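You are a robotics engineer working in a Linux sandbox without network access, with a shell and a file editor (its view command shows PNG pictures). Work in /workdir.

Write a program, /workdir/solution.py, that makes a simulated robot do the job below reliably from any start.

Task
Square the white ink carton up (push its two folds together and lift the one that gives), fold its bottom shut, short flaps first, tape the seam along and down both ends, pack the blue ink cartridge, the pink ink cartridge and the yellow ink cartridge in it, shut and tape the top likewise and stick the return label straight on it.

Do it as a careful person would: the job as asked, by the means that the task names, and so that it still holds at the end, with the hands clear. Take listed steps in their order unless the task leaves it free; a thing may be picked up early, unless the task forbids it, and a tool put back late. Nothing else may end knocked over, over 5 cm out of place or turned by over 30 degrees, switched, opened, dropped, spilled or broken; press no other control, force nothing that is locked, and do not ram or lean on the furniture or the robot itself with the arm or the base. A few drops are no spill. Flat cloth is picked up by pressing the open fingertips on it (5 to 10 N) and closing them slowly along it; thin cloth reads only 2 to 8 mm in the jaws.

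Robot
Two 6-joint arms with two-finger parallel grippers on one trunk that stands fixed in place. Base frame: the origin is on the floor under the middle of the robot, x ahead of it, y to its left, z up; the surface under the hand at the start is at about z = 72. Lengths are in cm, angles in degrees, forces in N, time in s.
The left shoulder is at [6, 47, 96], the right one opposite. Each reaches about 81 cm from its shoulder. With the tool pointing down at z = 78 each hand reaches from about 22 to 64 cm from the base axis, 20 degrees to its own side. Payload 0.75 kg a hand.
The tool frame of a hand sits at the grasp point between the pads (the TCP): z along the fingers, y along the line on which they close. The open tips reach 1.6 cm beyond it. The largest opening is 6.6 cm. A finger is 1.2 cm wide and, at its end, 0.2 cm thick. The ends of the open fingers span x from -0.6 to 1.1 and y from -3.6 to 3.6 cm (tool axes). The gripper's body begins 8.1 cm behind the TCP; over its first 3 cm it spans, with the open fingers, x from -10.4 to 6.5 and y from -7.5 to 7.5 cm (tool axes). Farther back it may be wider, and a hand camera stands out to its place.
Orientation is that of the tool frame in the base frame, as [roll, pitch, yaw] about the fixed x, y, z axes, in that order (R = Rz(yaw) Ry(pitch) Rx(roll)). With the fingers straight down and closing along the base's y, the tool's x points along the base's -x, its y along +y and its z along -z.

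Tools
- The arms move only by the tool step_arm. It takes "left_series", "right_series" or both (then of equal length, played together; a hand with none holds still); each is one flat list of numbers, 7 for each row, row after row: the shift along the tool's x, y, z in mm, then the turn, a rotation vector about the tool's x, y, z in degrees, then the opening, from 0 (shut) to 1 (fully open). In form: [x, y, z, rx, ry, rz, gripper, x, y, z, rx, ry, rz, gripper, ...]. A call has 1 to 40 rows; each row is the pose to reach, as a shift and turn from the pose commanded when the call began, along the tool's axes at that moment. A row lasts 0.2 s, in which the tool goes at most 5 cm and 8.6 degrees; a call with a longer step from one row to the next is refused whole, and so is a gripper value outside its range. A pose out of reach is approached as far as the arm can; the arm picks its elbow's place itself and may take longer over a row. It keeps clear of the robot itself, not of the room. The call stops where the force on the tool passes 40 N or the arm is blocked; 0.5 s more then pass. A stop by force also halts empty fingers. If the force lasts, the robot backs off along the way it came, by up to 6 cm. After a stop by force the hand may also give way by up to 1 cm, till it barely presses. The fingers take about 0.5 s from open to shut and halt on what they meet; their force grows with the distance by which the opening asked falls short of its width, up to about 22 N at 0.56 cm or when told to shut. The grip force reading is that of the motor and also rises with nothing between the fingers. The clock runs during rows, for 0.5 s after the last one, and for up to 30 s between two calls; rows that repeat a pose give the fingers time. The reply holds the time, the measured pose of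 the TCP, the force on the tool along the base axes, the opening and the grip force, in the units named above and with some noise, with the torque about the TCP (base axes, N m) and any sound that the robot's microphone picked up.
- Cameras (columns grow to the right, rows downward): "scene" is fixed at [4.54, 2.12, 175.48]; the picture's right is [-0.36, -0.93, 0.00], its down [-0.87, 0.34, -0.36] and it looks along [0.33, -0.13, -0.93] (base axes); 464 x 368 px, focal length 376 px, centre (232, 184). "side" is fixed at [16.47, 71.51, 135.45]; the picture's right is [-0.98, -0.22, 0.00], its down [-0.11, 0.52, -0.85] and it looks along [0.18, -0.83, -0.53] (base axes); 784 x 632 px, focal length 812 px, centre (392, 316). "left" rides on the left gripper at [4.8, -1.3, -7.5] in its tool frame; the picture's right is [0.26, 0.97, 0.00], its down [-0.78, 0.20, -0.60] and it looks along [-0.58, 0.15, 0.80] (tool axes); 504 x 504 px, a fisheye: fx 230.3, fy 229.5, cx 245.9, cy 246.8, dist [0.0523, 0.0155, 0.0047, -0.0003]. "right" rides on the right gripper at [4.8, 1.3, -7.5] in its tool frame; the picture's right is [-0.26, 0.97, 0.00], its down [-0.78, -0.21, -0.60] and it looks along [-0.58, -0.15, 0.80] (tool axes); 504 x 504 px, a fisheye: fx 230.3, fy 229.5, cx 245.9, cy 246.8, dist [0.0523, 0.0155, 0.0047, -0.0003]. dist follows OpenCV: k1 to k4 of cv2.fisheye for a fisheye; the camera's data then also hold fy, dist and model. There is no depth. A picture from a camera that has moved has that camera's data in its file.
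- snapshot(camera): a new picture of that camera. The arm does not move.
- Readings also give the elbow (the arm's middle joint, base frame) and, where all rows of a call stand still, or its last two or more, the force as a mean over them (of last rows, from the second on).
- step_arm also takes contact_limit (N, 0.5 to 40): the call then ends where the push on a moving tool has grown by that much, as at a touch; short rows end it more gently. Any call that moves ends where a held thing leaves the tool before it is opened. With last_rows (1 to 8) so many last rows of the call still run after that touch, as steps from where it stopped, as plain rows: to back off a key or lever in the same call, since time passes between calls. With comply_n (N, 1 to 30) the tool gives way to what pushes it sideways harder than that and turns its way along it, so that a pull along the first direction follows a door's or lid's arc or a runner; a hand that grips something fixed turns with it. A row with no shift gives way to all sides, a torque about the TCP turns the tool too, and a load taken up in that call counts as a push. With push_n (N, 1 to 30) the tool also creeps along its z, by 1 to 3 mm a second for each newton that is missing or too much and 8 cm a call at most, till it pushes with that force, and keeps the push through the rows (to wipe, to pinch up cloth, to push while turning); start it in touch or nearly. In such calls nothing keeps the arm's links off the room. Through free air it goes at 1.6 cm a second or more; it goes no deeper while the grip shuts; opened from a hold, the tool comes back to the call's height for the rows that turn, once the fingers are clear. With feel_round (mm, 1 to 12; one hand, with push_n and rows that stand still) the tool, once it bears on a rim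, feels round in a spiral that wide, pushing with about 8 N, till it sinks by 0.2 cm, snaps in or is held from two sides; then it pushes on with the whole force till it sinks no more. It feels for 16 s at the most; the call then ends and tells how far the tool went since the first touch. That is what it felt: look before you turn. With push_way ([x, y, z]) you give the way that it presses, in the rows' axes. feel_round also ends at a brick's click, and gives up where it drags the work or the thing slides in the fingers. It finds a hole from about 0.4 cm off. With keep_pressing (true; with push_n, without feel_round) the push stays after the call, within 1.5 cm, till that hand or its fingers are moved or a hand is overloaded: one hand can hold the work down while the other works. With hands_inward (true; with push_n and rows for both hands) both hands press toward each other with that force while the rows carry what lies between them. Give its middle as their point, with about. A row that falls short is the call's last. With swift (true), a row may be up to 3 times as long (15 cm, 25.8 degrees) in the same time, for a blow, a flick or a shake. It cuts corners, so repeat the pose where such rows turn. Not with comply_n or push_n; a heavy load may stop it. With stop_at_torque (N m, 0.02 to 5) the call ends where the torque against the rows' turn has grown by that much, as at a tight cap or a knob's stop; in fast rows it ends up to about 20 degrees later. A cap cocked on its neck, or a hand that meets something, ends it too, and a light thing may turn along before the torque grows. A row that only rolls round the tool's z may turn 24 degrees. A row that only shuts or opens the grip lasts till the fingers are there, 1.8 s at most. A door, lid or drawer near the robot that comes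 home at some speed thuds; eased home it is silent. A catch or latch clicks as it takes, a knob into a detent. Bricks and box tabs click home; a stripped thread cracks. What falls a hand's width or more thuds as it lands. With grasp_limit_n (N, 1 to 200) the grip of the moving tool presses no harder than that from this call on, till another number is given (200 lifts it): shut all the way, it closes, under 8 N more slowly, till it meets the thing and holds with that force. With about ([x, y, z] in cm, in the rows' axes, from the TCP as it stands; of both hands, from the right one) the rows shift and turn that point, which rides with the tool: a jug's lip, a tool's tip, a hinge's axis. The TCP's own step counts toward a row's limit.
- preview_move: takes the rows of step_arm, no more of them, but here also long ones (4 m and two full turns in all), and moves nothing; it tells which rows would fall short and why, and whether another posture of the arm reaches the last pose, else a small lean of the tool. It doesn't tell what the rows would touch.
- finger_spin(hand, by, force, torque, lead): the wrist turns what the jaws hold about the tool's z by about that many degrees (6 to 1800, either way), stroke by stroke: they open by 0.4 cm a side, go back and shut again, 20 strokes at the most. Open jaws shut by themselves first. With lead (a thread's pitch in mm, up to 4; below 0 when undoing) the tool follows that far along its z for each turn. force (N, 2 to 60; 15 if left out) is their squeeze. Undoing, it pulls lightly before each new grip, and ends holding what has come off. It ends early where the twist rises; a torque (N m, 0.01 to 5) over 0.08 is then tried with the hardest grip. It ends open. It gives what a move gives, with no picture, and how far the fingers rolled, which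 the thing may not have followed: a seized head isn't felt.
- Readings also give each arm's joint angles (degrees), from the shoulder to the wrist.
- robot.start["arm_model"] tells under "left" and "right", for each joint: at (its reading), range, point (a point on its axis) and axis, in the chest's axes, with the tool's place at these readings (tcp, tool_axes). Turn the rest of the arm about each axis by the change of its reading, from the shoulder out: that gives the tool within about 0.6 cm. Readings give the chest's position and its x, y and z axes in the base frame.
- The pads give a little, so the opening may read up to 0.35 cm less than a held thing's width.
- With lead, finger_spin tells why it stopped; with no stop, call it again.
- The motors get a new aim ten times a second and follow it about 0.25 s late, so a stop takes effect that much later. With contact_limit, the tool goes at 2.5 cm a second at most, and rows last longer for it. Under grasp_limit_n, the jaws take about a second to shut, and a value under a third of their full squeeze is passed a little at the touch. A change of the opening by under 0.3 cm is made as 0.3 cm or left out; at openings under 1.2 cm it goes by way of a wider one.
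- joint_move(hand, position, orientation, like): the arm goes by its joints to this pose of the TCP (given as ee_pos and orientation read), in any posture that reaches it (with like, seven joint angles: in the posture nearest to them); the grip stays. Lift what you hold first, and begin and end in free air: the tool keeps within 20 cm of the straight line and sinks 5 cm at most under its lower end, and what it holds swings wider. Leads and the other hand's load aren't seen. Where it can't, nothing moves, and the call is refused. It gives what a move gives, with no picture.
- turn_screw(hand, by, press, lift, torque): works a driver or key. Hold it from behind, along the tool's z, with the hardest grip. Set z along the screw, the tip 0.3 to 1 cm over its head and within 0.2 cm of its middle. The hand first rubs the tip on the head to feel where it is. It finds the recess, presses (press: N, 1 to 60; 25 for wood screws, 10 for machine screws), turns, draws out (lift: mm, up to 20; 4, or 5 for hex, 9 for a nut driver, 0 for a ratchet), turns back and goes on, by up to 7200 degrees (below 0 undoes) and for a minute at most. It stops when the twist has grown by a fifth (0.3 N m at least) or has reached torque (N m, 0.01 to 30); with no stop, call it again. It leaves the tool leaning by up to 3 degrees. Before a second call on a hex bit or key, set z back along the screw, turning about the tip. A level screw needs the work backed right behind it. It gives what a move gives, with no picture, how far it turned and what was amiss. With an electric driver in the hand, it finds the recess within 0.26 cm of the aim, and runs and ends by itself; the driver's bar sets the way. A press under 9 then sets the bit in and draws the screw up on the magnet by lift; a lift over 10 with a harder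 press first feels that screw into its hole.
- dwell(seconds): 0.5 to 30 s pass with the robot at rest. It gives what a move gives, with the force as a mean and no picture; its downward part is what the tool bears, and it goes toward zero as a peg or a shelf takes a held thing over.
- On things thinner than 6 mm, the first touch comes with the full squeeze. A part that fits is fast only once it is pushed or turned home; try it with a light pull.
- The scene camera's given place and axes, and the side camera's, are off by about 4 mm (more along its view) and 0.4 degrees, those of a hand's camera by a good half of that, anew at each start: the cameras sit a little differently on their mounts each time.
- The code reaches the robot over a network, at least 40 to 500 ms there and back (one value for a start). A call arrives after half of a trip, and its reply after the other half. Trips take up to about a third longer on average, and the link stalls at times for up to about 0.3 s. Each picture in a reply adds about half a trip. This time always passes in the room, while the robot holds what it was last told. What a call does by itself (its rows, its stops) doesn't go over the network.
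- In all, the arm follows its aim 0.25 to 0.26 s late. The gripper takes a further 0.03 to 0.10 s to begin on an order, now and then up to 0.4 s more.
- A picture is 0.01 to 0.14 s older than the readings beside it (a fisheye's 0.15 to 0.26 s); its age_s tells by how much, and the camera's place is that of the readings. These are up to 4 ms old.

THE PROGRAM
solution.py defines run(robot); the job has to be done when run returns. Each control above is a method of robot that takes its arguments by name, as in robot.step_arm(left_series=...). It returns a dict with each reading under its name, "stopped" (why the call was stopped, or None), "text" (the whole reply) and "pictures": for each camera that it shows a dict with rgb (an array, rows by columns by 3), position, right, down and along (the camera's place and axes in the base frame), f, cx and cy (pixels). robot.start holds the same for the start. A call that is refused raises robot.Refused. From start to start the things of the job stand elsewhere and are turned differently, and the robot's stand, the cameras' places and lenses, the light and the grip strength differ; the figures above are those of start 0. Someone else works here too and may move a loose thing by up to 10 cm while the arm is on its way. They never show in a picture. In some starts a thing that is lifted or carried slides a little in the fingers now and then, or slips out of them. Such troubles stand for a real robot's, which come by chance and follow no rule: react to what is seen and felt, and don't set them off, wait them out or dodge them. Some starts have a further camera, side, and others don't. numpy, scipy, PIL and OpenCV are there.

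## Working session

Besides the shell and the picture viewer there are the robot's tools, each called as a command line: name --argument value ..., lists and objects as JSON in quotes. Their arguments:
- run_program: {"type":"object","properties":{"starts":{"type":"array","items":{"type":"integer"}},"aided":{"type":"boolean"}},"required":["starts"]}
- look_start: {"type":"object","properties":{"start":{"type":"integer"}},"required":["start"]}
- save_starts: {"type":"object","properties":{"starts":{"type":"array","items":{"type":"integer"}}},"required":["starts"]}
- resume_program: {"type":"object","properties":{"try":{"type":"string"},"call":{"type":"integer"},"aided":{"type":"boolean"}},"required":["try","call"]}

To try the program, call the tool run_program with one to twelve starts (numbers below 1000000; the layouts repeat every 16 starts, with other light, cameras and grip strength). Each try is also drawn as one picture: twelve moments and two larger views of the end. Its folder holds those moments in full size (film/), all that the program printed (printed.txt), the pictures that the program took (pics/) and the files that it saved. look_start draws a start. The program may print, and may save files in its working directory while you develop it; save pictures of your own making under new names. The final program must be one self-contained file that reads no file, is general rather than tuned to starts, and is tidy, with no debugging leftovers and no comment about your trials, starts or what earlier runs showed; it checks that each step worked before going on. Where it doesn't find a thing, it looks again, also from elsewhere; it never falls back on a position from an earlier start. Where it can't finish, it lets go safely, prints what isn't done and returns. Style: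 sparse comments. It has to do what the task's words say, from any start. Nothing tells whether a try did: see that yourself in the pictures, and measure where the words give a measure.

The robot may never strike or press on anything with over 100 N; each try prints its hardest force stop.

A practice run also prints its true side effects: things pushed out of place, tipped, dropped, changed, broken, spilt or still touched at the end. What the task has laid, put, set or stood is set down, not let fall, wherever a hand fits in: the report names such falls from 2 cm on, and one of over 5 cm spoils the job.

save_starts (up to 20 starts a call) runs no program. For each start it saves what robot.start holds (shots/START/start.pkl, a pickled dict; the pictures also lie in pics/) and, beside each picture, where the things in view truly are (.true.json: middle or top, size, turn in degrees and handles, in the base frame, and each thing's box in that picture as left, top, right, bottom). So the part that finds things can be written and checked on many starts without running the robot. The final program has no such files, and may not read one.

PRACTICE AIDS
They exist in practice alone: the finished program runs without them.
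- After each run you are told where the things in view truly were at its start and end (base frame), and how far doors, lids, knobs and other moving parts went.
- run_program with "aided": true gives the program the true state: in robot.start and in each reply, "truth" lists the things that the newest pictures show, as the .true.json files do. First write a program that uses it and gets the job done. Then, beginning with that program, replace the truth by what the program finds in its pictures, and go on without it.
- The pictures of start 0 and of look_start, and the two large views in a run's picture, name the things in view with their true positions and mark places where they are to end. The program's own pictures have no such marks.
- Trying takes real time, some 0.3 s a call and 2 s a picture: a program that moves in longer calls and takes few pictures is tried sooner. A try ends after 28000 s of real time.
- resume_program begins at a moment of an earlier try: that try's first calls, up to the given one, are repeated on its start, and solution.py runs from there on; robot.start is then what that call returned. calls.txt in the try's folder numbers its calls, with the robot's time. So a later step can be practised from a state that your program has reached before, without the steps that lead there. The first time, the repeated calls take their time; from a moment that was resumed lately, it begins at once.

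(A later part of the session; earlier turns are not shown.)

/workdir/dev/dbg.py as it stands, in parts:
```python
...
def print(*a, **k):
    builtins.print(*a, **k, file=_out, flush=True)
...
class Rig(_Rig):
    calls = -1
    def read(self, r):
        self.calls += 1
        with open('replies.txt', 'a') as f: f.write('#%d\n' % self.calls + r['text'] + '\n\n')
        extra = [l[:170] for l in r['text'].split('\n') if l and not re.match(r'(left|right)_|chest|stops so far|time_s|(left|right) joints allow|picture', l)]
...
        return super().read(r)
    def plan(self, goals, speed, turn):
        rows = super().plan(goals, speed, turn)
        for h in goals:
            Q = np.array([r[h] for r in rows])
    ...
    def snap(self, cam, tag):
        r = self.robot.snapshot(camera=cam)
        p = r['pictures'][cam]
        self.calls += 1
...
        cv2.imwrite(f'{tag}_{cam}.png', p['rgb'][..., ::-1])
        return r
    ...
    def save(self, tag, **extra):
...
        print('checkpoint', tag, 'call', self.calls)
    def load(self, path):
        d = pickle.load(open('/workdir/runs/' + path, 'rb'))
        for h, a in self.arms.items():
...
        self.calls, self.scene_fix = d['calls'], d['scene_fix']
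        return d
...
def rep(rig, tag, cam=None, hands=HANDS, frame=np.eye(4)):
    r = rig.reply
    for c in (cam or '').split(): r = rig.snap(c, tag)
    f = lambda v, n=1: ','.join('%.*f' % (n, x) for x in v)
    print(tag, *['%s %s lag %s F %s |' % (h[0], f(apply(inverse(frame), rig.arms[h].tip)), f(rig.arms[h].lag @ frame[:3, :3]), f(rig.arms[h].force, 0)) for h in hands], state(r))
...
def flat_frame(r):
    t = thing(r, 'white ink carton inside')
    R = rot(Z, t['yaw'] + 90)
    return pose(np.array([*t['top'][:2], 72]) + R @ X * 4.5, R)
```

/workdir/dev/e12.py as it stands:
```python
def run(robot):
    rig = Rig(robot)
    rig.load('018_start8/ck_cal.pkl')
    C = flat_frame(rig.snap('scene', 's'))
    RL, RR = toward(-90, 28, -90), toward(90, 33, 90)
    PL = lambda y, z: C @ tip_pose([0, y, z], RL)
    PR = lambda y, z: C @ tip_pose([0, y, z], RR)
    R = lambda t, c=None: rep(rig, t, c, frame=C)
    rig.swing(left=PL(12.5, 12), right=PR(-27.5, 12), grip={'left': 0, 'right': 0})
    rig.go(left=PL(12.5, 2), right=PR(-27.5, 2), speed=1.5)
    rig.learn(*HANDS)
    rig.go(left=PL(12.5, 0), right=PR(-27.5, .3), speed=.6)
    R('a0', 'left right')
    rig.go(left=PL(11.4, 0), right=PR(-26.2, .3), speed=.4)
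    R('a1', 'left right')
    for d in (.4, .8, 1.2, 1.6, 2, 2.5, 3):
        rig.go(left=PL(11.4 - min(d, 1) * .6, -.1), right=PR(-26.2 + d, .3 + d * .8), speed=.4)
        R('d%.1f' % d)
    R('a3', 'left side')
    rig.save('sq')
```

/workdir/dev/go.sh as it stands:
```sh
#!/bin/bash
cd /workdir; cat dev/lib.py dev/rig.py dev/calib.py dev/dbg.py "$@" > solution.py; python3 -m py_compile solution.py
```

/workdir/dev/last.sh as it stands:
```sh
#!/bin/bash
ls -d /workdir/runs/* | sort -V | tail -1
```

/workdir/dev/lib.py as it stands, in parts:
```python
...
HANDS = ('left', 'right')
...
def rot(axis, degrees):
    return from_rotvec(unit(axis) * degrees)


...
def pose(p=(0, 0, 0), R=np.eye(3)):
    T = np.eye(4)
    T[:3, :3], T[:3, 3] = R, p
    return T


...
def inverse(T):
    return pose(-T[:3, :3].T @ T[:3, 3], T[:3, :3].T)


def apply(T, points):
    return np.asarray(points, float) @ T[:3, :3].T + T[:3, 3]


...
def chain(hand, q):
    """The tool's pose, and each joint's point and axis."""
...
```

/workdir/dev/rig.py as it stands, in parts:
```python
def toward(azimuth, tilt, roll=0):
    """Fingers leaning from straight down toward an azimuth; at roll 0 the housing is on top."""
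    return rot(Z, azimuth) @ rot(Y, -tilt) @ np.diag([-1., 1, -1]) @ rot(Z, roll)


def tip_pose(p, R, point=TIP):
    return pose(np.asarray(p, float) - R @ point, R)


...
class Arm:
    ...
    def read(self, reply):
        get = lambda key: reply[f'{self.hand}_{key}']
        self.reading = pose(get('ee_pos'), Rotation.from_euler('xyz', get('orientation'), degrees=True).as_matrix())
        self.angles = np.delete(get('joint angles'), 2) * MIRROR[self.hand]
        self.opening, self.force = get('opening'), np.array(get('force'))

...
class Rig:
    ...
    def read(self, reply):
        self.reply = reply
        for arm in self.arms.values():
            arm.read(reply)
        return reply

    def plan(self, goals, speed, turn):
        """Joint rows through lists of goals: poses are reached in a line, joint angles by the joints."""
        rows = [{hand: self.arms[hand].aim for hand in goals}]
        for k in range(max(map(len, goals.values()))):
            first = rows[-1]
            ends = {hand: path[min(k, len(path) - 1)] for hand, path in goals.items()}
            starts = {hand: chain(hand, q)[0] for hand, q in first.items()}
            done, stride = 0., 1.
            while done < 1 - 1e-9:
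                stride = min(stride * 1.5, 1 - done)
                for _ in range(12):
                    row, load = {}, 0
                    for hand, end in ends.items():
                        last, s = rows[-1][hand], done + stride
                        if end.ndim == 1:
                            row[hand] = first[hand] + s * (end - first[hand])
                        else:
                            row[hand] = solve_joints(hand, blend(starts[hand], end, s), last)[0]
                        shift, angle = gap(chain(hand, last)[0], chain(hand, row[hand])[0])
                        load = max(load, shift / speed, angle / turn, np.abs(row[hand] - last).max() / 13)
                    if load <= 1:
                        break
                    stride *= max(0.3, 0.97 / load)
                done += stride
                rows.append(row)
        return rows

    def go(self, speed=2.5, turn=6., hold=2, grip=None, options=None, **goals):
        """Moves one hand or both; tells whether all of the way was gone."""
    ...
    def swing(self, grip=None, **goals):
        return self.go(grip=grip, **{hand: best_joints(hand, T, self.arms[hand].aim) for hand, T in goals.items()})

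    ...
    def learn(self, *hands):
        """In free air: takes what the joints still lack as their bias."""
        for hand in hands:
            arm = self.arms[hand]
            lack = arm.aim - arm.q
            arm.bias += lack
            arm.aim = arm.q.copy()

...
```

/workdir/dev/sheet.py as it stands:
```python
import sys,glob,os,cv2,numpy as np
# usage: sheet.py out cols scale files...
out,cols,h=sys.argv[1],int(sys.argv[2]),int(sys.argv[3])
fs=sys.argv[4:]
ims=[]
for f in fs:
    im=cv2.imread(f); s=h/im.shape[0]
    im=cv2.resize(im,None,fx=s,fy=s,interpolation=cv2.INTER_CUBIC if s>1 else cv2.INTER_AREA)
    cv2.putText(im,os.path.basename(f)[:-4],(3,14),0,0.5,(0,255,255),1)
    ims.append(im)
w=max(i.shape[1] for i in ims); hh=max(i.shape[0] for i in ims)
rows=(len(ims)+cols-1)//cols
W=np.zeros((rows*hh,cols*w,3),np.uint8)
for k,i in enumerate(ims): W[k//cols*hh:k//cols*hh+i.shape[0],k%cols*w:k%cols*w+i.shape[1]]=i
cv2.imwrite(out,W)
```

View /workdir/v/a.png

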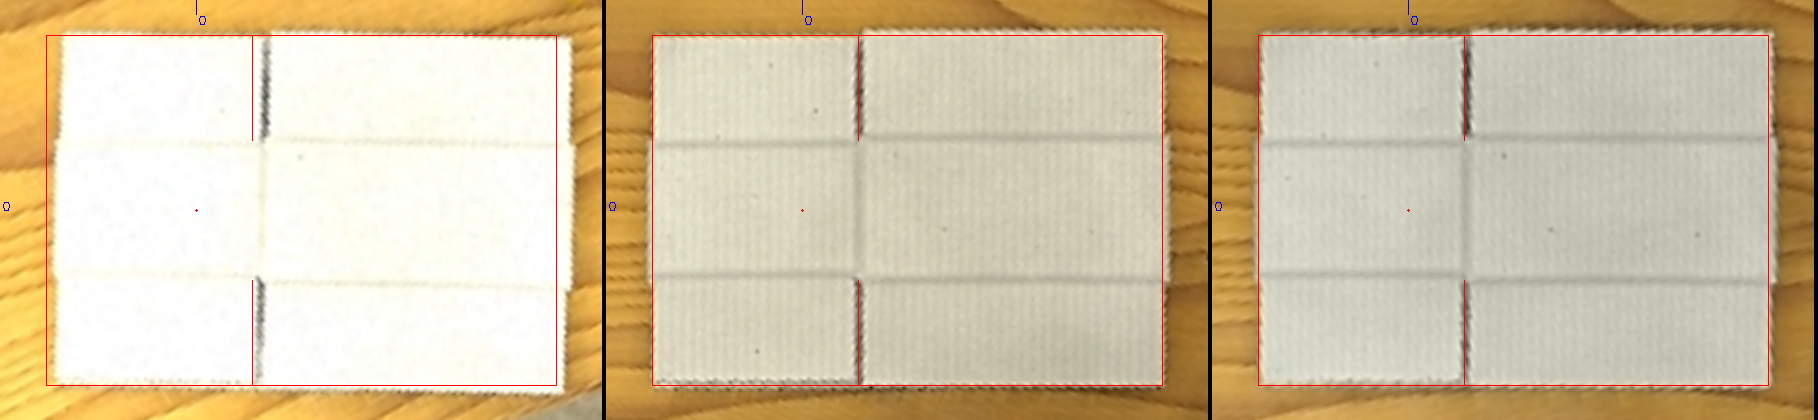

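```bash
cd /workdir; grep -m2 chest runs/018_start8/replies.txt; grep -m2 chest runs/018_start11/replies.txt; python3 - <<'E'
import pickle,numpy as np
for s in (0,8,11):
    st=pickle.load(open(f'/workdir/shots/{s}/start.pkl','rb'))
    m=st['arm_model']['left']; print(s,str(m)[:200], st['chest position'],st['chest axes'])
E
cat >> dev/rig.py <<'E'


def hull(opening):
    """Points on the surface of a hand, in its tool frame."""
    half = 3.3 * opening
    points = [[x, side * (half + thick), z]
              for z, xs, thick in ((1.6, (-0.2, 0.9), 0.2), (-0.8, (-1.1, 1.6), 1.1), (-3.2, (-2, 2.3), 2.1), (-5.5, (-2.9, 0, 3.1), 2.8))
              for x in xs for side in (-1, 1)]
    points += [[x, y, z] for x in (-2, 2) for y in np.linspace(-7.5, 7.5, 7) for z in (-7.5, -10.2)]
    points += [[x, y, z] for x in (-11, -8.5, -6) for y in (-2.2, 2.2) for z in (-9, -13.5)]
    points += [[x, y, z] for x in (4, 6.5) for y in (-2.5, 0, 2.5) for z in (-7, -10)]
    points += [[3 * math.cos(a), 3 * math.sin(a), z] for a in np.arange(6) * math.pi / 3 for z in (-14, -18, -22)]
    return np.array(points)


def clearance(points, box):
    frame, half = box
    outside = np.abs(apply(inverse(frame), points)) - half
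    return (np.linalg.norm(np.maximum(outside, 0), axis=-1) + np.minimum(outside.max(-1), 0)).min(-1)
E
python3 - <<'E'
s=open('/workdir/dev/dbg.py').read()
s=s.replace("""        return rows
""","""            P = np.array([apply(chain(h, q)[0], hull(self.arms[h].grip)) for q in Q])
            boxes = {'platform': (pose([-10, 0, 80]), np.array([25, 70, 3.5]))}
            for t in self.reply.get('truth') or []:
                if t['name'].endswith('cartridge') or t['name'] == 'label feeder':
                    boxes[t['name']] = (pose(t['centre'], rot(Z, t['yaw'])), np.array(t['size']) / 2)
            for n, b in boxes.items():
                c = clearance(P, b)
                if c.min() < 0.3 and n not in self.ignore: print('  !! near', h, n, '%.1f' % c.min())
        return rows
""").replace("    calls = -1\n","    calls = -1\n    ignore = ()\n")
open('/workdir/dev/dbg.py','w').write(s)
s=open('/workdir/dev/e12.py').read()
s=s.replace("018_start8","018_start11").replace("    RL, RR = ","""    RV = toward(90, 0, 90)
    rig.swing(right=C @ tip_pose([-3, -27.3, 12], RV), grip={'right': 0})
    rig.go(right=C @ tip_pose([-3, -27.3, .4], RV), speed=1.5)
    rig.go(right=[C @ tip_pose([-3, -14.3, .4], RV), C @ tip_pose([-3, -16, 10], RV)], speed=1)
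    rep(rig, 'pushed')
    C = flat_frame(rig.snap('scene', 's'))
    RL, RR = """)
open('/workdir/dev/e12.py','w').write(s)
E
python3 - <<'E'
import json
for t in json.load(open('/workdir/shots/11/pics/000_side.true.json')):
    if 'feeder' in t['name'] or 'gun' in t['name']: print(t)
E
```

```text
chest position: [0.02, 0.0, 96.01]
chest axes: [[1.0, 0.0, 0.0], [0.0, 1.0, 0.0], [0.0, 0.0, 1.0]]
chest position: [-0.02, -0.0, 96.01]
chest axes: [[1.0, 0.0, 0.0], [0.0, 1.0, 0.0], [0.0, 0.0, 1.0]]
0 {'at': [55.23, 32.27, 0.0, 58.7, 0.02, 89.83, 55.26], 'range': [[-175.0, 175.0], [-104.0, 70.0], [0.0, 0.0], [2.0, 178.0], [-175.0, 175.0], [-105.0, 126.0], [-175.0, 175.0]], 'point': [[6.0, 47.0, -4. [-0.02, 0.0, 96.0] [[1.0, 0.0, 0.0], [0.0, 1.0, 0.0], [0.0, 0.0, 1.0]]
8 {'at': [54.2, 28.62, 0.0, 54.06, -0.01, 98.16, 54.17], 'range': [[-175.0, 175.0], [-104.0, 70.0], [0.0, 0.0], [2.0, 178.0], [-175.0, 175.0], [-105.0, 126.0], [-175.0, 175.0]], 'point': [[6.0, 47.0, -4 [0.02, 0.0, 96.01] [[1.0, 0.0, 0.0], [0.0, 1.0, 0.0], [0.0, 0.0, 1.0]]
11 {'at': [53.15, 23.05, 0.0, 72.01, -0.02, 85.62, 52.99], 'range': [[-175.0, 175.0], [-104.0, 70.0], [0.0, 0.0], [2.0, 178.0], [-175.0, 175.0], [-105.0, 126.0], [-175.0, 175.0]], 'point': [[6.0, 47.0, - [-0.02, -0.0, 96.01] [[1.0, 0.0, 0.0], [0.0, 1.0, 0.0], [0.0, 0.0, 1.0]]Traceback (most recent call last):
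  File "<stdin>", line 3, in <module>
TypeError: string indices must be integers, not 'str'
```

```bash
cd /workdir; cat > dev/e12.py <<'E'
def run(robot):
    rig = Rig(robot)
    rig.load('018_start11/ck_cal.pkl')
    C = flat_frame(rig.snap('scene', 's'))
    RL, RR = toward(-90, 28, -90), toward(90, 31, 90)
    PL = lambda y, z: C @ tip_pose([-3.9, y, z], RL)
    PR = lambda y, z: C @ tip_pose([-4.1, y, z], RR)
    R = lambda t, c=None: rep(rig, t, c, frame=C)
    rig.swing(left=PL(12.5, 12), right=PR(-27.3, 12), grip={'left': 0, 'right': 0})
    rig.go(left=PL(12.5, 2), right=PR(-27.3, 2), speed=1.5)
    rig.learn(*HANDS)
    rig.go(left=PL(12.5, 0), right=PR(-27.3, .3), speed=.6)
    R('a0', 'left right')
    rig.go(left=PL(11.4, 0), right=PR(-26.2, .3), speed=.4)
    R('a1')
    for d in (.4, .8, 1.2, 1.6, 2, 2.5, 3):
        rig.go(left=PL(11.4 - min(d, 1) * .6, -.1), right=PR(-26.2 + d, .3 + d * .8), speed=.4)
        R('d%.1f' % d)
    R('a3', 'left right side')
    rig.save('sq')
E
dev/go.sh dev/e12.py
```

```text
(no output)
```

resume_program --try "018_start11" --call 27 --aided true

```text
start 11: the program ran to its end; ended at 80 s after 17 calls; force stops 0; side effects: ink carton is still touched; ink carton right is still touched; picture: runs/021_start11/film.png
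truly, at the start (base frame, cm): blue ink cartridge middle [34.3, -34.0, 74.6], turned 3.0 degrees; white ink carton inside top [43.3, 0.0, 79.8], turned -90.0 degrees; pink ink cartridge middle [56.4, -33.7, 74.6], turned -82.0 degrees; yellow ink cartridge middle [47.7, -34.0, 74.6], turned 2.0 degrees; return label middle [55.3, 25.5, 79.5], turned -90.0 degrees; white ink carton left bottom flap middle [39.3, 3.5, 72.8], turned to 0.0 degrees (shut 90.0, open 0.0); white ink carton front bottom flap middle [38.9, 0.0, 72.2], turned to 0.0 degrees (shut 90.0, open 0.0); white ink carton left wall middle [47.8, 3.5, 72.8], turned to 2.0 degrees (shut 90.0, open 0.0); white ink carton right bottom flap middle [39.3, -18.5, 72.4], turned to -0.0 degrees (shut 90.0, open 0.0); white ink carton back bottom flap middle [38.9, -15.0, 73.1], turned to 0.0 degrees (shut 90.0, open 0.0); white ink carton left top flap middle [56.3, 3.5, 72.8], turned to 0.0 degrees (shut 90.0, open 0.0); white ink carton right wall middle [47.8, -18.5, 72.4], turned to 2.0 degrees (shut 90.0, open 0.0); white ink carton back wall middle [47.8, -15.0, 73.1], turned to 178.0 degrees (shut 90.0, open 0.0); white ink carton front top flap middle [56.7, 0.0, 72.2], turned to 0.0 degrees (shut 90.0, open 0.0); blue tape gun middle [51.2, -47.3, 74.9], turned -2.0 degrees; label feeder middle [57.9, 25.5, 75.7], turned -90.0 degrees
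truly, at the end (base frame, cm): white ink carton middle [48.6, 0.8, 72.7], turned -91.0 degrees; blue ink cartridge middle [34.3, -34.0, 74.6], turned 3.0 degrees; white ink carton inside top [44.2, 1.2, 80.3], turned -91.0 degrees; pink ink cartridge middle [56.4, -33.7, 74.6], turned -82.0 degrees; yellow ink cartridge middle [48.2, -34.0, 74.6], turned -1.0 degrees; return label middle [55.3, 25.5, 79.5], turned -90.0 degrees; white ink carton left wall middle [48.7, 4.3, 73.2], turned to 2.0 degrees (shut 90.0, open 0.0); white ink carton left bottom flap middle [40.2, 4.4, 73.2], turned to 0.0 degrees (shut 90.0, open 0.0); white ink carton right bottom flap middle [39.9, -17.6, 73.7], turned to -0.0 degrees (shut 90.0, open 0.0); white ink carton back wall middle [48.5, -14.1, 74.2], turned to 178.0 degrees (shut 90.0, open 0.0); white ink carton front bottom flap middle [39.8, 0.9, 72.7], turned to -0.0 degrees (shut 90.0, open 0.0); white ink carton back bottom flap middle [39.6, -14.0, 74.2], turned to 0.0 degrees (shut 90.0, open 0.0); white ink carton right top flap middle [56.9, -17.8, 73.8], turned to -0.0 degrees (shut 90.0, open 0.0); white ink carton left top flap middle [57.2, 4.2, 73.2], turned to 0.0 degrees (shut 90.0, open 0.0); white ink carton back top flap middle [57.4, -14.2, 74.3], turned to 0.0 degrees (shut 90.0, open 0.0); white ink carton front top flap middle [57.5, 0.7, 72.7], turned to 0.0 degrees (shut 90.0, open 0.0)
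truly, parts that move: white ink carton left bottom flap turns from 90 (shut) to 0 (open) degrees: 0 at the start, 0 to 0 on the way, 0 at the end; white ink carton front bottom flap turns from 90 (shut) to 0 (open) degrees: 0 at the start, 0 to 0 on the way, -0 at the end; white ink carton left wall turns from 90 (shut) to 0 (open) degrees: 2 at the start, 2 to 2 on the way, 2 at the end; white ink carton right bottom flap turns from 90 (shut) to 0 (open) degrees: -0 at the start, -0 to -0 on the way, -0 at the end; white ink carton back bottom flap turns from 90 (shut) to 0 (open) degrees: 0 at the start, 0 to 0 on the way, 0 at the end; white ink carton left top flap turns from 90 (shut) to 0 (open) degrees: 0 at the start, 0 to 0 on the way, 0 at the end; white ink carton right wall turns from 90 (shut) to 0 (open) degrees: 2 at the start, 2 to 2 on the way, 2 at the end; white ink carton back wall turns from 90 (shut) to 0 (open) degrees: 178 at the start, 178 to 178 on the way, 178 at the end
```

```bash
cd $(/workdir/dev/last.sh); pwd; cat out.txt; rm /workdir/v/a.png; python3 /workdir/dev/sheet.py /workdir/v/a.png 3 380 a3_left.png a3_right.png a3_side.png
```

```text
/workdir/runs/021_start11
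  !! near right yellow ink cartridge 0.1
  !! near right yellow ink cartridge -0.3
a0 l -3.8,12.5,0.1 lag -0.1,0.0,-0.1 F -0,0,2 | r -4.1,-27.3,0.1 lag 0.0,0.0,0.2 F -0,-0,0 |  C=[47.8, 0.0, 72.2]/-90/0 LW=2
  !! near right yellow ink cartridge -0.2
a1 l -3.8,11.4,0.2 lag -0.1,-0.0,-0.2 F 1,-1,0 | r -4.1,-26.2,0.2 lag -0.0,-0.0,0.1 F -0,-0,-0 |  C=[47.8, 0.0, 72.2]/-90/0 LW=2
  !! near right yellow ink cartridge -0.2
d0.4 l -3.8,11.3,0.1 lag -0.1,-0.1,-0.2 F -3,3,4 | r -4.0,-26.0,0.3 lag -0.1,0.2,0.3 F 4,-2,-2 |  C=[48.0, 0.2, 72.2]/-90/0 LW=2
  !! near right yellow ink cartridge 0.1
d0.8 l -3.6,11.3,0.1 lag -0.3,-0.4,-0.2 F 1,3,1 | r -4.0,-26.0,0.6 lag -0.1,0.6,0.4 F 3,-5,-3 |  C=[48.2, 0.2, 72.3]/-91/1 LW=2
d1.2 l -3.5,11.4,0.1 lag -0.4,-0.6,-0.2 F -2,8,0 | r -3.8,-25.9,0.9 lag -0.3,0.9,0.4 F 3,-7,-1 |  C=[48.3, 0.3, 72.4]/-90/1 LW=2
d1.6 l -3.3,11.6,0.1 lag -0.6,-0.8,-0.2 F -2,10,2 | r -4.0,-25.7,1.0 lag -0.1,1.1,0.6 F -4,-9,-1 |  C=[48.3, 0.4, 72.4]/-91/1 LW=2
d2.0 l -3.3,11.6,0.1 lag -0.6,-0.8,-0.2 F -1,10,5 | r -3.8,-25.7,1.2 lag -0.3,1.5,0.7 F 0,-12,-1 |  C=[48.4, 0.5, 72.5]/-91/2 LW=2
d2.5 l -3.2,11.7,0.1 lag -0.7,-0.9,-0.2 F -2,12,6 | r -3.7,-25.5,1.5 lag -0.4,1.8,0.8 F 3,-15,-1 |  C=[48.5, 0.6, 72.6]/-91/2 LW=2
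d3.0 l -3.1,11.9,0.1 lag -0.8,-1.1,-0.2 F -2,14,8 | r -3.6,-25.4,1.8 lag -0.5,2.2,0.9 F 2,-18,0 |  C=[48.6, 0.8, 72.7]/-91/3 LW=2
a3 l -3.1,11.9,0.1 lag -0.8,-1.1,-0.2 F -2,14,8 | r -3.6,-25.4,1.8 lag -0.5,2.2,0.9 F 2,-18,0 |  C=[48.6, 0.8, 72.7]/-91/3 LW=2
checkpoint sq call 44
```

View /workdir/v/a.png

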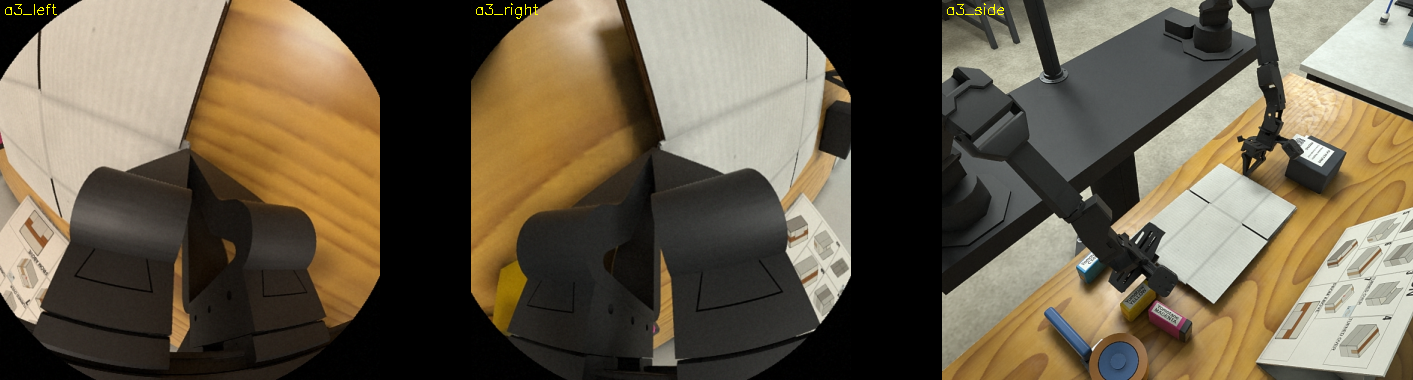

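```bash
cd /workdir; ls; ls dev; wc -l dev/*.py; cat dev/go.sh; cat dev/lib.py
```

```text
__pycache__
dev
pics
runs
shots
solution.py
start0
v
a1.py
a2.py
a3.py
a4.py
a5.py
a6.py
a7.py
a8.py
a9.py
base0.py
calib.py
dbg.py
e1.py
e10.py
e11.py
e12.py
e2.py
e3.py
e3b.py
e4.py
e5.py
e6.py
e7.py
e8.py
e9.py
go.sh
ik.py
last.sh
lib.py
rig.py
rig0.py
sheet.py
view.py
   15 dev/a1.py
   15 dev/a2.py
   19 dev/a3.py
   18 dev/a4.py
   23 dev/a5.py
   22 dev/a6.py
   63 dev/a7.py
   34 dev/a8.py
   26 dev/a9.py
   23 dev/base0.py
  121 dev/calib.py
   69 dev/dbg.py
   18 dev/e1.py
   23 dev/e10.py
    5 dev/e11.py
   20 dev/e12.py
   21 dev/e2.py
   21 dev/e3.py
   12 dev/e3b.py
   13 dev/e4.py
   18 dev/e5.py
   16 dev/e6.py
   17 dev/e7.py
   32 dev/e8.py
   16 dev/e9.py
    7 dev/ik.py
  155 dev/lib.py
  189 dev/rig.py
  159 dev/rig0.py
   15 dev/sheet.py
   19 dev/view.py
 1224 total
#!/bin/bash
cd /workdir; cat dev/lib.py dev/rig.py dev/calib.py dev/dbg.py "$@" > solution.py; python3 -m py_compile solution.py
import math
import re

import cv2
import numpy as np
from scipy.optimize import least_squares
from scipy.spatial.transform import Rotation

HANDS = ('left', 'right')
X, Y, Z = np.eye(3)
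TABLE = 72.
TIP = np.array([0.35, 0, 1.6])


def unit(v):
    v = np.asarray(v, float)
    return v / np.linalg.norm(v)


def from_rotvec(v):
    return cv2.Rodrigues(np.radians(np.asarray(v, float)))[0]


def rot(axis, degrees):
    return from_rotvec(unit(axis) * degrees)


def rotvec(R):
    return Rotation.from_matrix(R).as_rotvec(degrees=True)


def pose(p=(0, 0, 0), R=np.eye(3)):
    T = np.eye(4)
    T[:3, :3], T[:3, 3] = R, p
    return T


def nudge(x):
    return pose(x[:3], from_rotvec(x[3:6]))


def inverse(T):
    return pose(-T[:3, :3].T @ T[:3, 3], T[:3, :3].T)


def apply(T, points):
    return np.asarray(points, float) @ T[:3, :3].T + T[:3, 3]


def shifted(T, d):
    return pose(T[:3, 3] + d, T[:3, :3])


def aim(z, x):
    """Tool axes with the fingers along z and the tool's x as near to x as can be."""
    z = unit(z)
    x = unit(np.asarray(x, float) - z * np.dot(x, z))
    return np.column_stack([x, np.cross(z, x), z])


def blend(A, B, s):
    turn = rotvec(A[:3, :3].T @ B[:3, :3])
    return pose(A[:3, 3] + s * (B[:3, 3] - A[:3, 3]), A[:3, :3] @ from_rotvec(s * turn))


def gap(A, B):
    cos = ((A[:3, :3] * B[:3, :3]).sum() - 1) / 2
    return np.linalg.norm(A[:3, 3] - B[:3, 3]), math.degrees(math.acos(min(1, max(-1, cos))))


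def wrap(degrees, period=360):
    return (degrees + period / 2) % period - period / 2


UPPER, FORE, HAND, CRANK = 30.59, 30.0, 19.97, 11.23
LIMITS = np.array([[-175, 175], [-104, 70], [2, 178], [-175, 175], [-105, 126], [-175, 175]], float)
TOOL_AT_ZERO = np.array([[0, 0, 1], [0, 1, 0], [-1, 0, 0]], float)
SHOULDER = {'left': np.array([6., 47, 96]), 'right': np.array([6., -47, 96])}
MIRROR = {'left': np.array([-1, 1, 1, -1, 1, -1]), 'right': np.ones(6)}


def chain(hand, q):
    """The tool's pose, and each joint's point and axis."""
    R0 = rot(Z, q[0])
    s = SHOULDER[hand]
    elbow = s + R0 @ rot(Y, q[1] + CRANK) @ Z * UPPER
    R2 = R0 @ rot(Y, q[1] + q[2] - 90)
    wrist = elbow + R2 @ X * FORE
    R3 = R2 @ rot(X, q[3])
    R5 = R3 @ rot(Y, q[4]) @ rot(X, q[5])
    points = np.array([s, s, elbow, wrist, wrist, wrist])
    axes = np.array([Z, R0 @ Y, R0 @ Y, R2 @ X, R3 @ Y, R5 @ X])
    return pose(wrist + R5 @ X * HAND, R5 @ TOOL_AT_ZERO), points, axes


def solve_joints(hand, T, near):
    """Joint angles for a pose on the branch nearest to given ones, and the reach to spare in cm."""
    w = T[:3, 3] - HAND * T[:3, 2] - SHOULDER[hand]
    waist = math.degrees(math.atan2(w[1], w[0]))
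    r, d = math.hypot(w[0], w[1]), np.linalg.norm(w)
    spare = UPPER + FORE - d
    d = min(d, UPPER + FORE - 1e-3)
    rise = math.degrees(math.atan2(w[2], r))
    at_shoulder = math.degrees(math.acos(np.clip((UPPER**2 + d * d - FORE**2) / (2 * UPPER * d), -1, 1)))
    at_wrist = math.degrees(math.acos(np.clip((FORE**2 + d * d - UPPER**2) / (2 * FORE * d), -1, 1)))
    shoulder = 90 - rise - at_shoulder - CRANK
    slope = at_wrist - rise
    M = (rot(Z, waist) @ rot(Y, slope)).T @ T[:3, :3] @ TOOL_AT_ZERO.T
    bend = math.degrees(math.acos(np.clip(M[0, 0], -1, 1)))
    roll = math.degrees(math.atan2(M[1, 0], -M[2, 0]))
    spin = math.degrees(math.atan2(M[0, 1], M[0, 2]))
    options = []
    for flip in (0, 1):
        q = np.array([waist, shoulder, slope + 90 - shoulder, roll + 180 * flip, bend * (1 - 2 * flip), spin + 180 * flip])
        options.append(near + wrap(q - near))
    return min(options, key=lambda q: np.abs(q - near).sum()), spare


class Camera:
    def __init__(self, picture):
        self.rgb = picture.get('rgb')
        axes = np.column_stack([picture['right'], picture['down'], picture['along']])
        self.T = pose(picture['position'], Rotation.from_matrix(axes).as_matrix())
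        self.focal = np.array([picture['f'], picture.get('fy', picture['f'])])
        self.centre = np.array([picture['cx'], picture['cy']])
        self.dist = np.array(picture['dist']) if picture.get('model') == 'fisheye' else None

    def bent(self, angle):
        return angle * (1 + sum(k * angle**(2 * i + 2) for i, k in enumerate(self.dist)))

    def project(self, points):
        p = apply(inverse(self.T), points)
        if self.dist is None:
            return p[..., :2] / p[..., 2:] * self.focal + self.centre
        r = np.maximum(np.linalg.norm(p[..., :2], axis=-1, keepdims=True), 1e-9)
        return p[..., :2] / r * self.bent(np.arctan2(r, p[..., 2:])) * self.focal + self.centre

    def rays(self, pixels):
        u = (np.asarray(pixels, float) - self.centre) / self.focal
        r = np.maximum(np.linalg.norm(u, axis=-1, keepdims=True), 1e-9)
        if self.dist is None:
            angle = np.arctan(r)
        else:
            table = np.linspace(0, 1.7, 400)
            angle = np.interp(r, self.bent(table), table)
        return np.concatenate([u / r * np.sin(angle), np.cos(angle)], -1) @ self.T[:3, :3].T

    def on_plane(self, pixels, point, normal=Z):
        d = self.rays(pixels)
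        o = self.T[:3, 3]
        return o + d * (np.dot(np.asarray(point) - o, normal) / (d @ normal))[..., None]

    def sample(self, points, image=None):
        uv = self.project(points).astype(np.float32)
        return cv2.remap(self.rgb if image is None else image, uv[..., 0], uv[..., 1], cv2.INTER_LINEAR)
```

```bash
cd /workdir; cat dev/rig.py; cat dev/dbg.py
```

```text
def toward(azimuth, tilt, roll=0):
    """Fingers leaning from straight down toward an azimuth; at roll 0 the housing is on top."""
    return rot(Z, azimuth) @ rot(Y, -tilt) @ np.diag([-1., 1, -1]) @ rot(Z, roll)


def tip_pose(p, R, point=TIP):
    return pose(np.asarray(p, float) - R @ point, R)


def best_joints(hand, T, near):
    q = solve_joints(hand, T, near)[0]
    options = [wrap(q), wrap(q * [1, 1, 1, 1, -1, 1] + [0, 0, 0, 180, 0, 180])]
    return min(options, key=lambda q: np.abs(q - near).sum() + 30 * overrun(q, 25)[3:].sum())


def overrun(q, margin=0):
    return np.maximum(0, np.maximum(LIMITS[:, 0] + margin - q, q - LIMITS[:, 1] + margin))


class Arm:
    def __init__(self, hand):
        self.hand = hand
        self.offset, self.bias = np.zeros(6), np.zeros(6)
        self.mount = np.eye(4)
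        self.grip = 1.

    def read(self, reply):
        get = lambda key: reply[f'{self.hand}_{key}']
        self.reading = pose(get('ee_pos'), Rotation.from_euler('xyz', get('orientation'), degrees=True).as_matrix())
        self.angles = np.delete(get('joint angles'), 2) * MIRROR[self.hand]
        self.opening, self.force = get('opening'), np.array(get('force'))

    def restart(self):
        self.sent, self.aim = self.reading.copy(), self.q

    @property
    def q(self):
        return self.angles + self.offset

    @property
    def at(self):
        return chain(self.hand, self.q)[0] @ inverse(chain(self.hand, self.angles)[0]) @ self.reading

    @property
    def goal(self):
        return chain(self.hand, self.aim)[0]

    @property
    def tip(self):
        return apply(self.at, TIP)

    @property
    def lag(self):
        return apply(self.goal, TIP) - self.tip

    def command(self, q, sense):
        """The pose to ask for, so that the joints get to q against their friction and droop."""
        T = chain(self.hand, q)[0]
        lever = np.linalg.norm((apply(T, [0, 0, -8]) - SHOULDER[self.hand])[:2]) / 30
        friction = np.array([0.15, 0.15 + 0.55 * lever, 0.39, 0.18, 0.25, 0.18])
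        droop = np.array([-0.1, 0.85 - 0.8 * lever, -0.1, 0, 0, 0])
        return chain(self.hand, q - self.offset + self.bias + droop + sense * friction)[0]


class Rig:
    def __init__(self, robot):
        self.robot = robot
        self.arms = {hand: Arm(hand) for hand in HANDS}
        self.left, self.right = self.arms.values()
        self.scene_fix = np.eye(4)
        self.read(robot.start)
        for arm in self.arms.values():
            arm.restart()

    def read(self, reply):
        self.reply = reply
        for arm in self.arms.values():
            arm.read(reply)
        return reply

    def plan(self, goals, speed, turn):
        """Joint rows through lists of goals: poses are reached in a line, joint angles by the joints."""
        rows = [{hand: self.arms[hand].aim for hand in goals}]
        for k in range(max(map(len, goals.values()))):
            first = rows[-1]
            ends = {hand: path[min(k, len(path) - 1)] for hand, path in goals.items()}
            starts = {hand: chain(hand, q)[0] for hand, q in first.items()}
            done, stride = 0., 1.
            while done < 1 - 1e-9:
                stride = min(stride * 1.5, 1 - done)
                for _ in range(12):
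                    row, load = {}, 0
                    for hand, end in ends.items():
                        last, s = rows[-1][hand], done + stride
                        if end.ndim == 1:
                            row[hand] = first[hand] + s * (end - first[hand])
                        else:
                            row[hand] = solve_joints(hand, blend(starts[hand], end, s), last)[0]
                        shift, angle = gap(chain(hand, last)[0], chain(hand, row[hand])[0])
                        load = max(load, shift / speed, angle / turn, np.abs(row[hand] - last).max() / 13)
                    if load <= 1:
                        break
                    stride *= max(0.3, 0.97 / load)
                done += stride
                rows.append(row)
        return rows

    def go(self, speed=2.5, turn=6., hold=2, grip=None, options=None, **goals):
        """Moves one hand or both; tells whether all of the way was gone."""
        goals = {hand: g if isinstance(g, list) else [g] for hand, g in goals.items()}
        rows = self.plan(goals, speed, turn)
        sense = {hand: np.zeros(6) for hand in goals}
        steps = []
        for last, row in zip(rows, rows[1:] + [rows[-1]] * hold):
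            sense = {hand: np.clip(sense[hand] + (row[hand] - last[hand]) / 0.12, -1, 1) for hand in goals}
            steps.append((row, sense))
        steps += [steps[-1]] * max(0, hold - 1) + [(rows[-1], {hand: 0 for hand in goals})]
        for hand, opening in (grip or {}).items():
            self.arms[hand].grip = opening
        return all(self.play(steps[i:i + 40], options or {}) for i in range(0, len(steps), 40))

    def play(self, steps, options):
        poses, series = {}, {}
        for hand in steps[0][0]:
            arm = self.arms[hand]
            poses[hand] = [arm.command(row[hand], sense[hand]) for row, sense in steps]
            moves = [inverse(arm.sent) @ T for T in poses[hand]]
            series[hand + '_series'] = [round(float(v), 4) for D in moves for v in (*D[:3, 3] * 10, *rotvec(D[:3, :3]), arm.grip)]
        reply = self.read(self.robot.step_arm(**series, **options))
        short = re.search(r'out of reach.*?row (\d+)', reply['text'])
        last = int(short[1]) - 1 if short else -1
        for hand in poses:
            arm = self.arms[hand]
            arm.sent, arm.aim = poses[hand][last], steps[last][0][hand]
            if reply['stopped']:
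                arm.restart()
            elif np.abs(arm.q - arm.aim).max() > 25:
                arm.aim = solve_joints(hand, arm.goal, arm.q)[0]
        return not (reply['stopped'] or short)

    def swing(self, grip=None, **goals):
        return self.go(grip=grip, **{hand: best_joints(hand, T, self.arms[hand].aim) for hand, T in goals.items()})

    def jaws(self, wait=3, options=None, **openings):
        return self.go(hold=wait, grip=openings, options=options, **{hand: self.arms[hand].aim for hand in openings})

    def learn(self, *hands):
        """In free air: takes what the joints still lack as their bias."""
        for hand in hands:
            arm = self.arms[hand]
            lack = arm.aim - arm.q
            arm.bias += lack
            arm.aim = arm.q.copy()

    def picture(self, camera):
        return self.placed(camera, self.robot.snapshot(camera=camera)['pictures'][camera])

    def placed(self, name, picture):
        camera = Camera(picture)
        camera.name = name
        if name in HANDS:
            arm = self.arms[name]
            camera.angles = arm.angles
            camera.in_hand = inverse(chain(name, arm.angles)[0]) @ camera.T
            camera.T = chain(name, arm.q)[0] @ arm.mount @ camera.in_hand
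        else:
            camera.T = camera.T @ self.scene_fix
        return camera


def hull(opening):
    """Points on the surface of a hand, in its tool frame."""
    half = 3.3 * opening
    points = [[x, side * (half + thick), z]
              for z, xs, thick in ((1.6, (-0.2, 0.9), 0.2), (-0.8, (-1.1, 1.6), 1.1), (-3.2, (-2, 2.3), 2.1), (-5.5, (-2.9, 0, 3.1), 2.8))
              for x in xs for side in (-1, 1)]
    points += [[x, y, z] for x in (-2, 2) for y in np.linspace(-7.5, 7.5, 7) for z in (-7.5, -10.2)]
    points += [[x, y, z] for x in (-11, -8.5, -6) for y in (-2.2, 2.2) for z in (-9, -13.5)]
    points += [[x, y, z] for x in (4, 6.5) for y in (-2.5, 0, 2.5) for z in (-7, -10)]
    points += [[3 * math.cos(a), 3 * math.sin(a), z] for a in np.arange(6) * math.pi / 3 for z in (-14, -18, -22)]
    return np.array(points)


def clearance(points, box):
    frame, half = box
    outside = np.abs(apply(inverse(frame), points)) - half
    return (np.linalg.norm(np.maximum(outside, 0), axis=-1) + np.minimum(outside.max(-1), 0)).min(-1)


import pickle, builtins, os
np.set_printoptions(precision=2, suppress=True, linewidth=200)
_out = open('out.txt', 'w')
def print(*a, **k):
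    builtins.print(*a, **k, file=_out, flush=True)
_Rig = Rig
class Rig(_Rig):
    calls = -1
    ignore = ()
    def read(self, r):
        self.calls += 1
        with open('replies.txt', 'a') as f: f.write('#%d\n' % self.calls + r['text'] + '\n\n')
        extra = [l[:170] for l in r['text'].split('\n') if l and not re.match(r'(left|right)_|chest|stops so far|time_s|(left|right) joints allow|picture', l)]
        if extra and self.calls: print('  !!', self.calls, extra)
        return super().read(r)
    def plan(self, goals, speed, turn):
        rows = super().plan(goals, speed, turn)
        for h in goals:
            Q = np.array([r[h] for r in rows])
            if overrun(Q).any(): print('  !! limits', h, Q.min(0), Q.max(0))
            P = np.array([apply(chain(h, q)[0], hull(self.arms[h].grip)) for q in Q])
            boxes = {'platform': (pose([-10, 0, 80]), np.array([25, 70, 3.5]))}
            for t in self.reply.get('truth') or []:
                if t['name'].endswith('cartridge') or t['name'] == 'label feeder':
                    boxes[t['name']] = (pose(t['centre'], rot(Z, t['yaw'])), np.array(t['size']) / 2)
            for n, b in boxes.items():
                c = clearance(P, b)
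                if c.min() < 0.3 and n not in self.ignore: print('  !! near', h, n, '%.1f' % c.min())
        return rows
    def snap(self, cam, tag):
        r = self.robot.snapshot(camera=cam)
        p = r['pictures'][cam]
        self.calls += 1
        pickle.dump(dict(cam=self.placed(cam, p).__dict__, pic=p, at={h: a.at for h, a in self.arms.items()}, q={h: a.q for h, a in self.arms.items()}, truth=r.get('truth')), open(f'{tag}_{cam}.pkl', 'wb'))
        cv2.imwrite(f'{tag}_{cam}.png', p['rgb'][..., ::-1])
        return r
    def picture(self, cam):
        return self.placed(cam, self.snap(cam, 'p%03d' % (self.calls + 1))['pictures'][cam])
    def save(self, tag, **extra):
        pickle.dump(dict(calls=self.calls, scene_fix=self.scene_fix, arms={h: dict(a.__dict__) for h, a in self.arms.items()}, **extra), open(f'ck_{tag}.pkl', 'wb'))
        print('checkpoint', tag, 'call', self.calls)
    def load(self, path):
        d = pickle.load(open('/workdir/runs/' + path, 'rb'))
        for h, a in self.arms.items():
            for k in ('sent', 'aim', 'bias', 'grip', 'offset', 'mount'): setattr(a, k, d['arms'][h][k])
        self.calls, self.scene_fix = d['calls'], d['scene_fix']
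        return d
SHORT = {'left wall': 'LW', 'right wall': 'RW', 'back wall': 'BW', 'left bottom flap': 'lb', 'right bottom flap': 'rb', 'front bottom flap': 'fb', 'back bottom flap': 'bb', 'left top flap': 'lt', 'right top flap': 'rt', 'front top flap': 'ft', 'back top flap': 'bt'}
def state(r):
    s = ''
    for t in sorted(r.get('truth') or [], key=lambda t: t['name']):
        n = t['name'].replace('white ink carton', '').strip()
        if n in SHORT and round(t['now']) and n not in ('back wall', 'right wall'): s += ' %s=%d' % (SHORT[n], round(t['now']))
        elif n == '': s += ' C=%s/%d/%d' % (t['centre'], t['yaw'], t['tilt'])
    return s
def rep(rig, tag, cam=None, hands=HANDS, frame=np.eye(4)):
    r = rig.reply
    for c in (cam or '').split(): r = rig.snap(c, tag)
    f = lambda v, n=1: ','.join('%.*f' % (n, x) for x in v)
    print(tag, *['%s %s lag %s F %s |' % (h[0], f(apply(inverse(frame), rig.arms[h].tip)), f(rig.arms[h].lag @ frame[:3, :3]), f(rig.arms[h].force, 0)) for h in hands], state(r))
def thing(r, name):
    for t in r['truth']:
        if t['name'] == name: return t
def flat_frame(r):
    t = thing(r, 'white ink carton inside')
    R = rot(Z, t['yaw'] + 90)
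    return pose(np.array([*t['top'][:2], 72]) + R @ X * 4.5, R)
```

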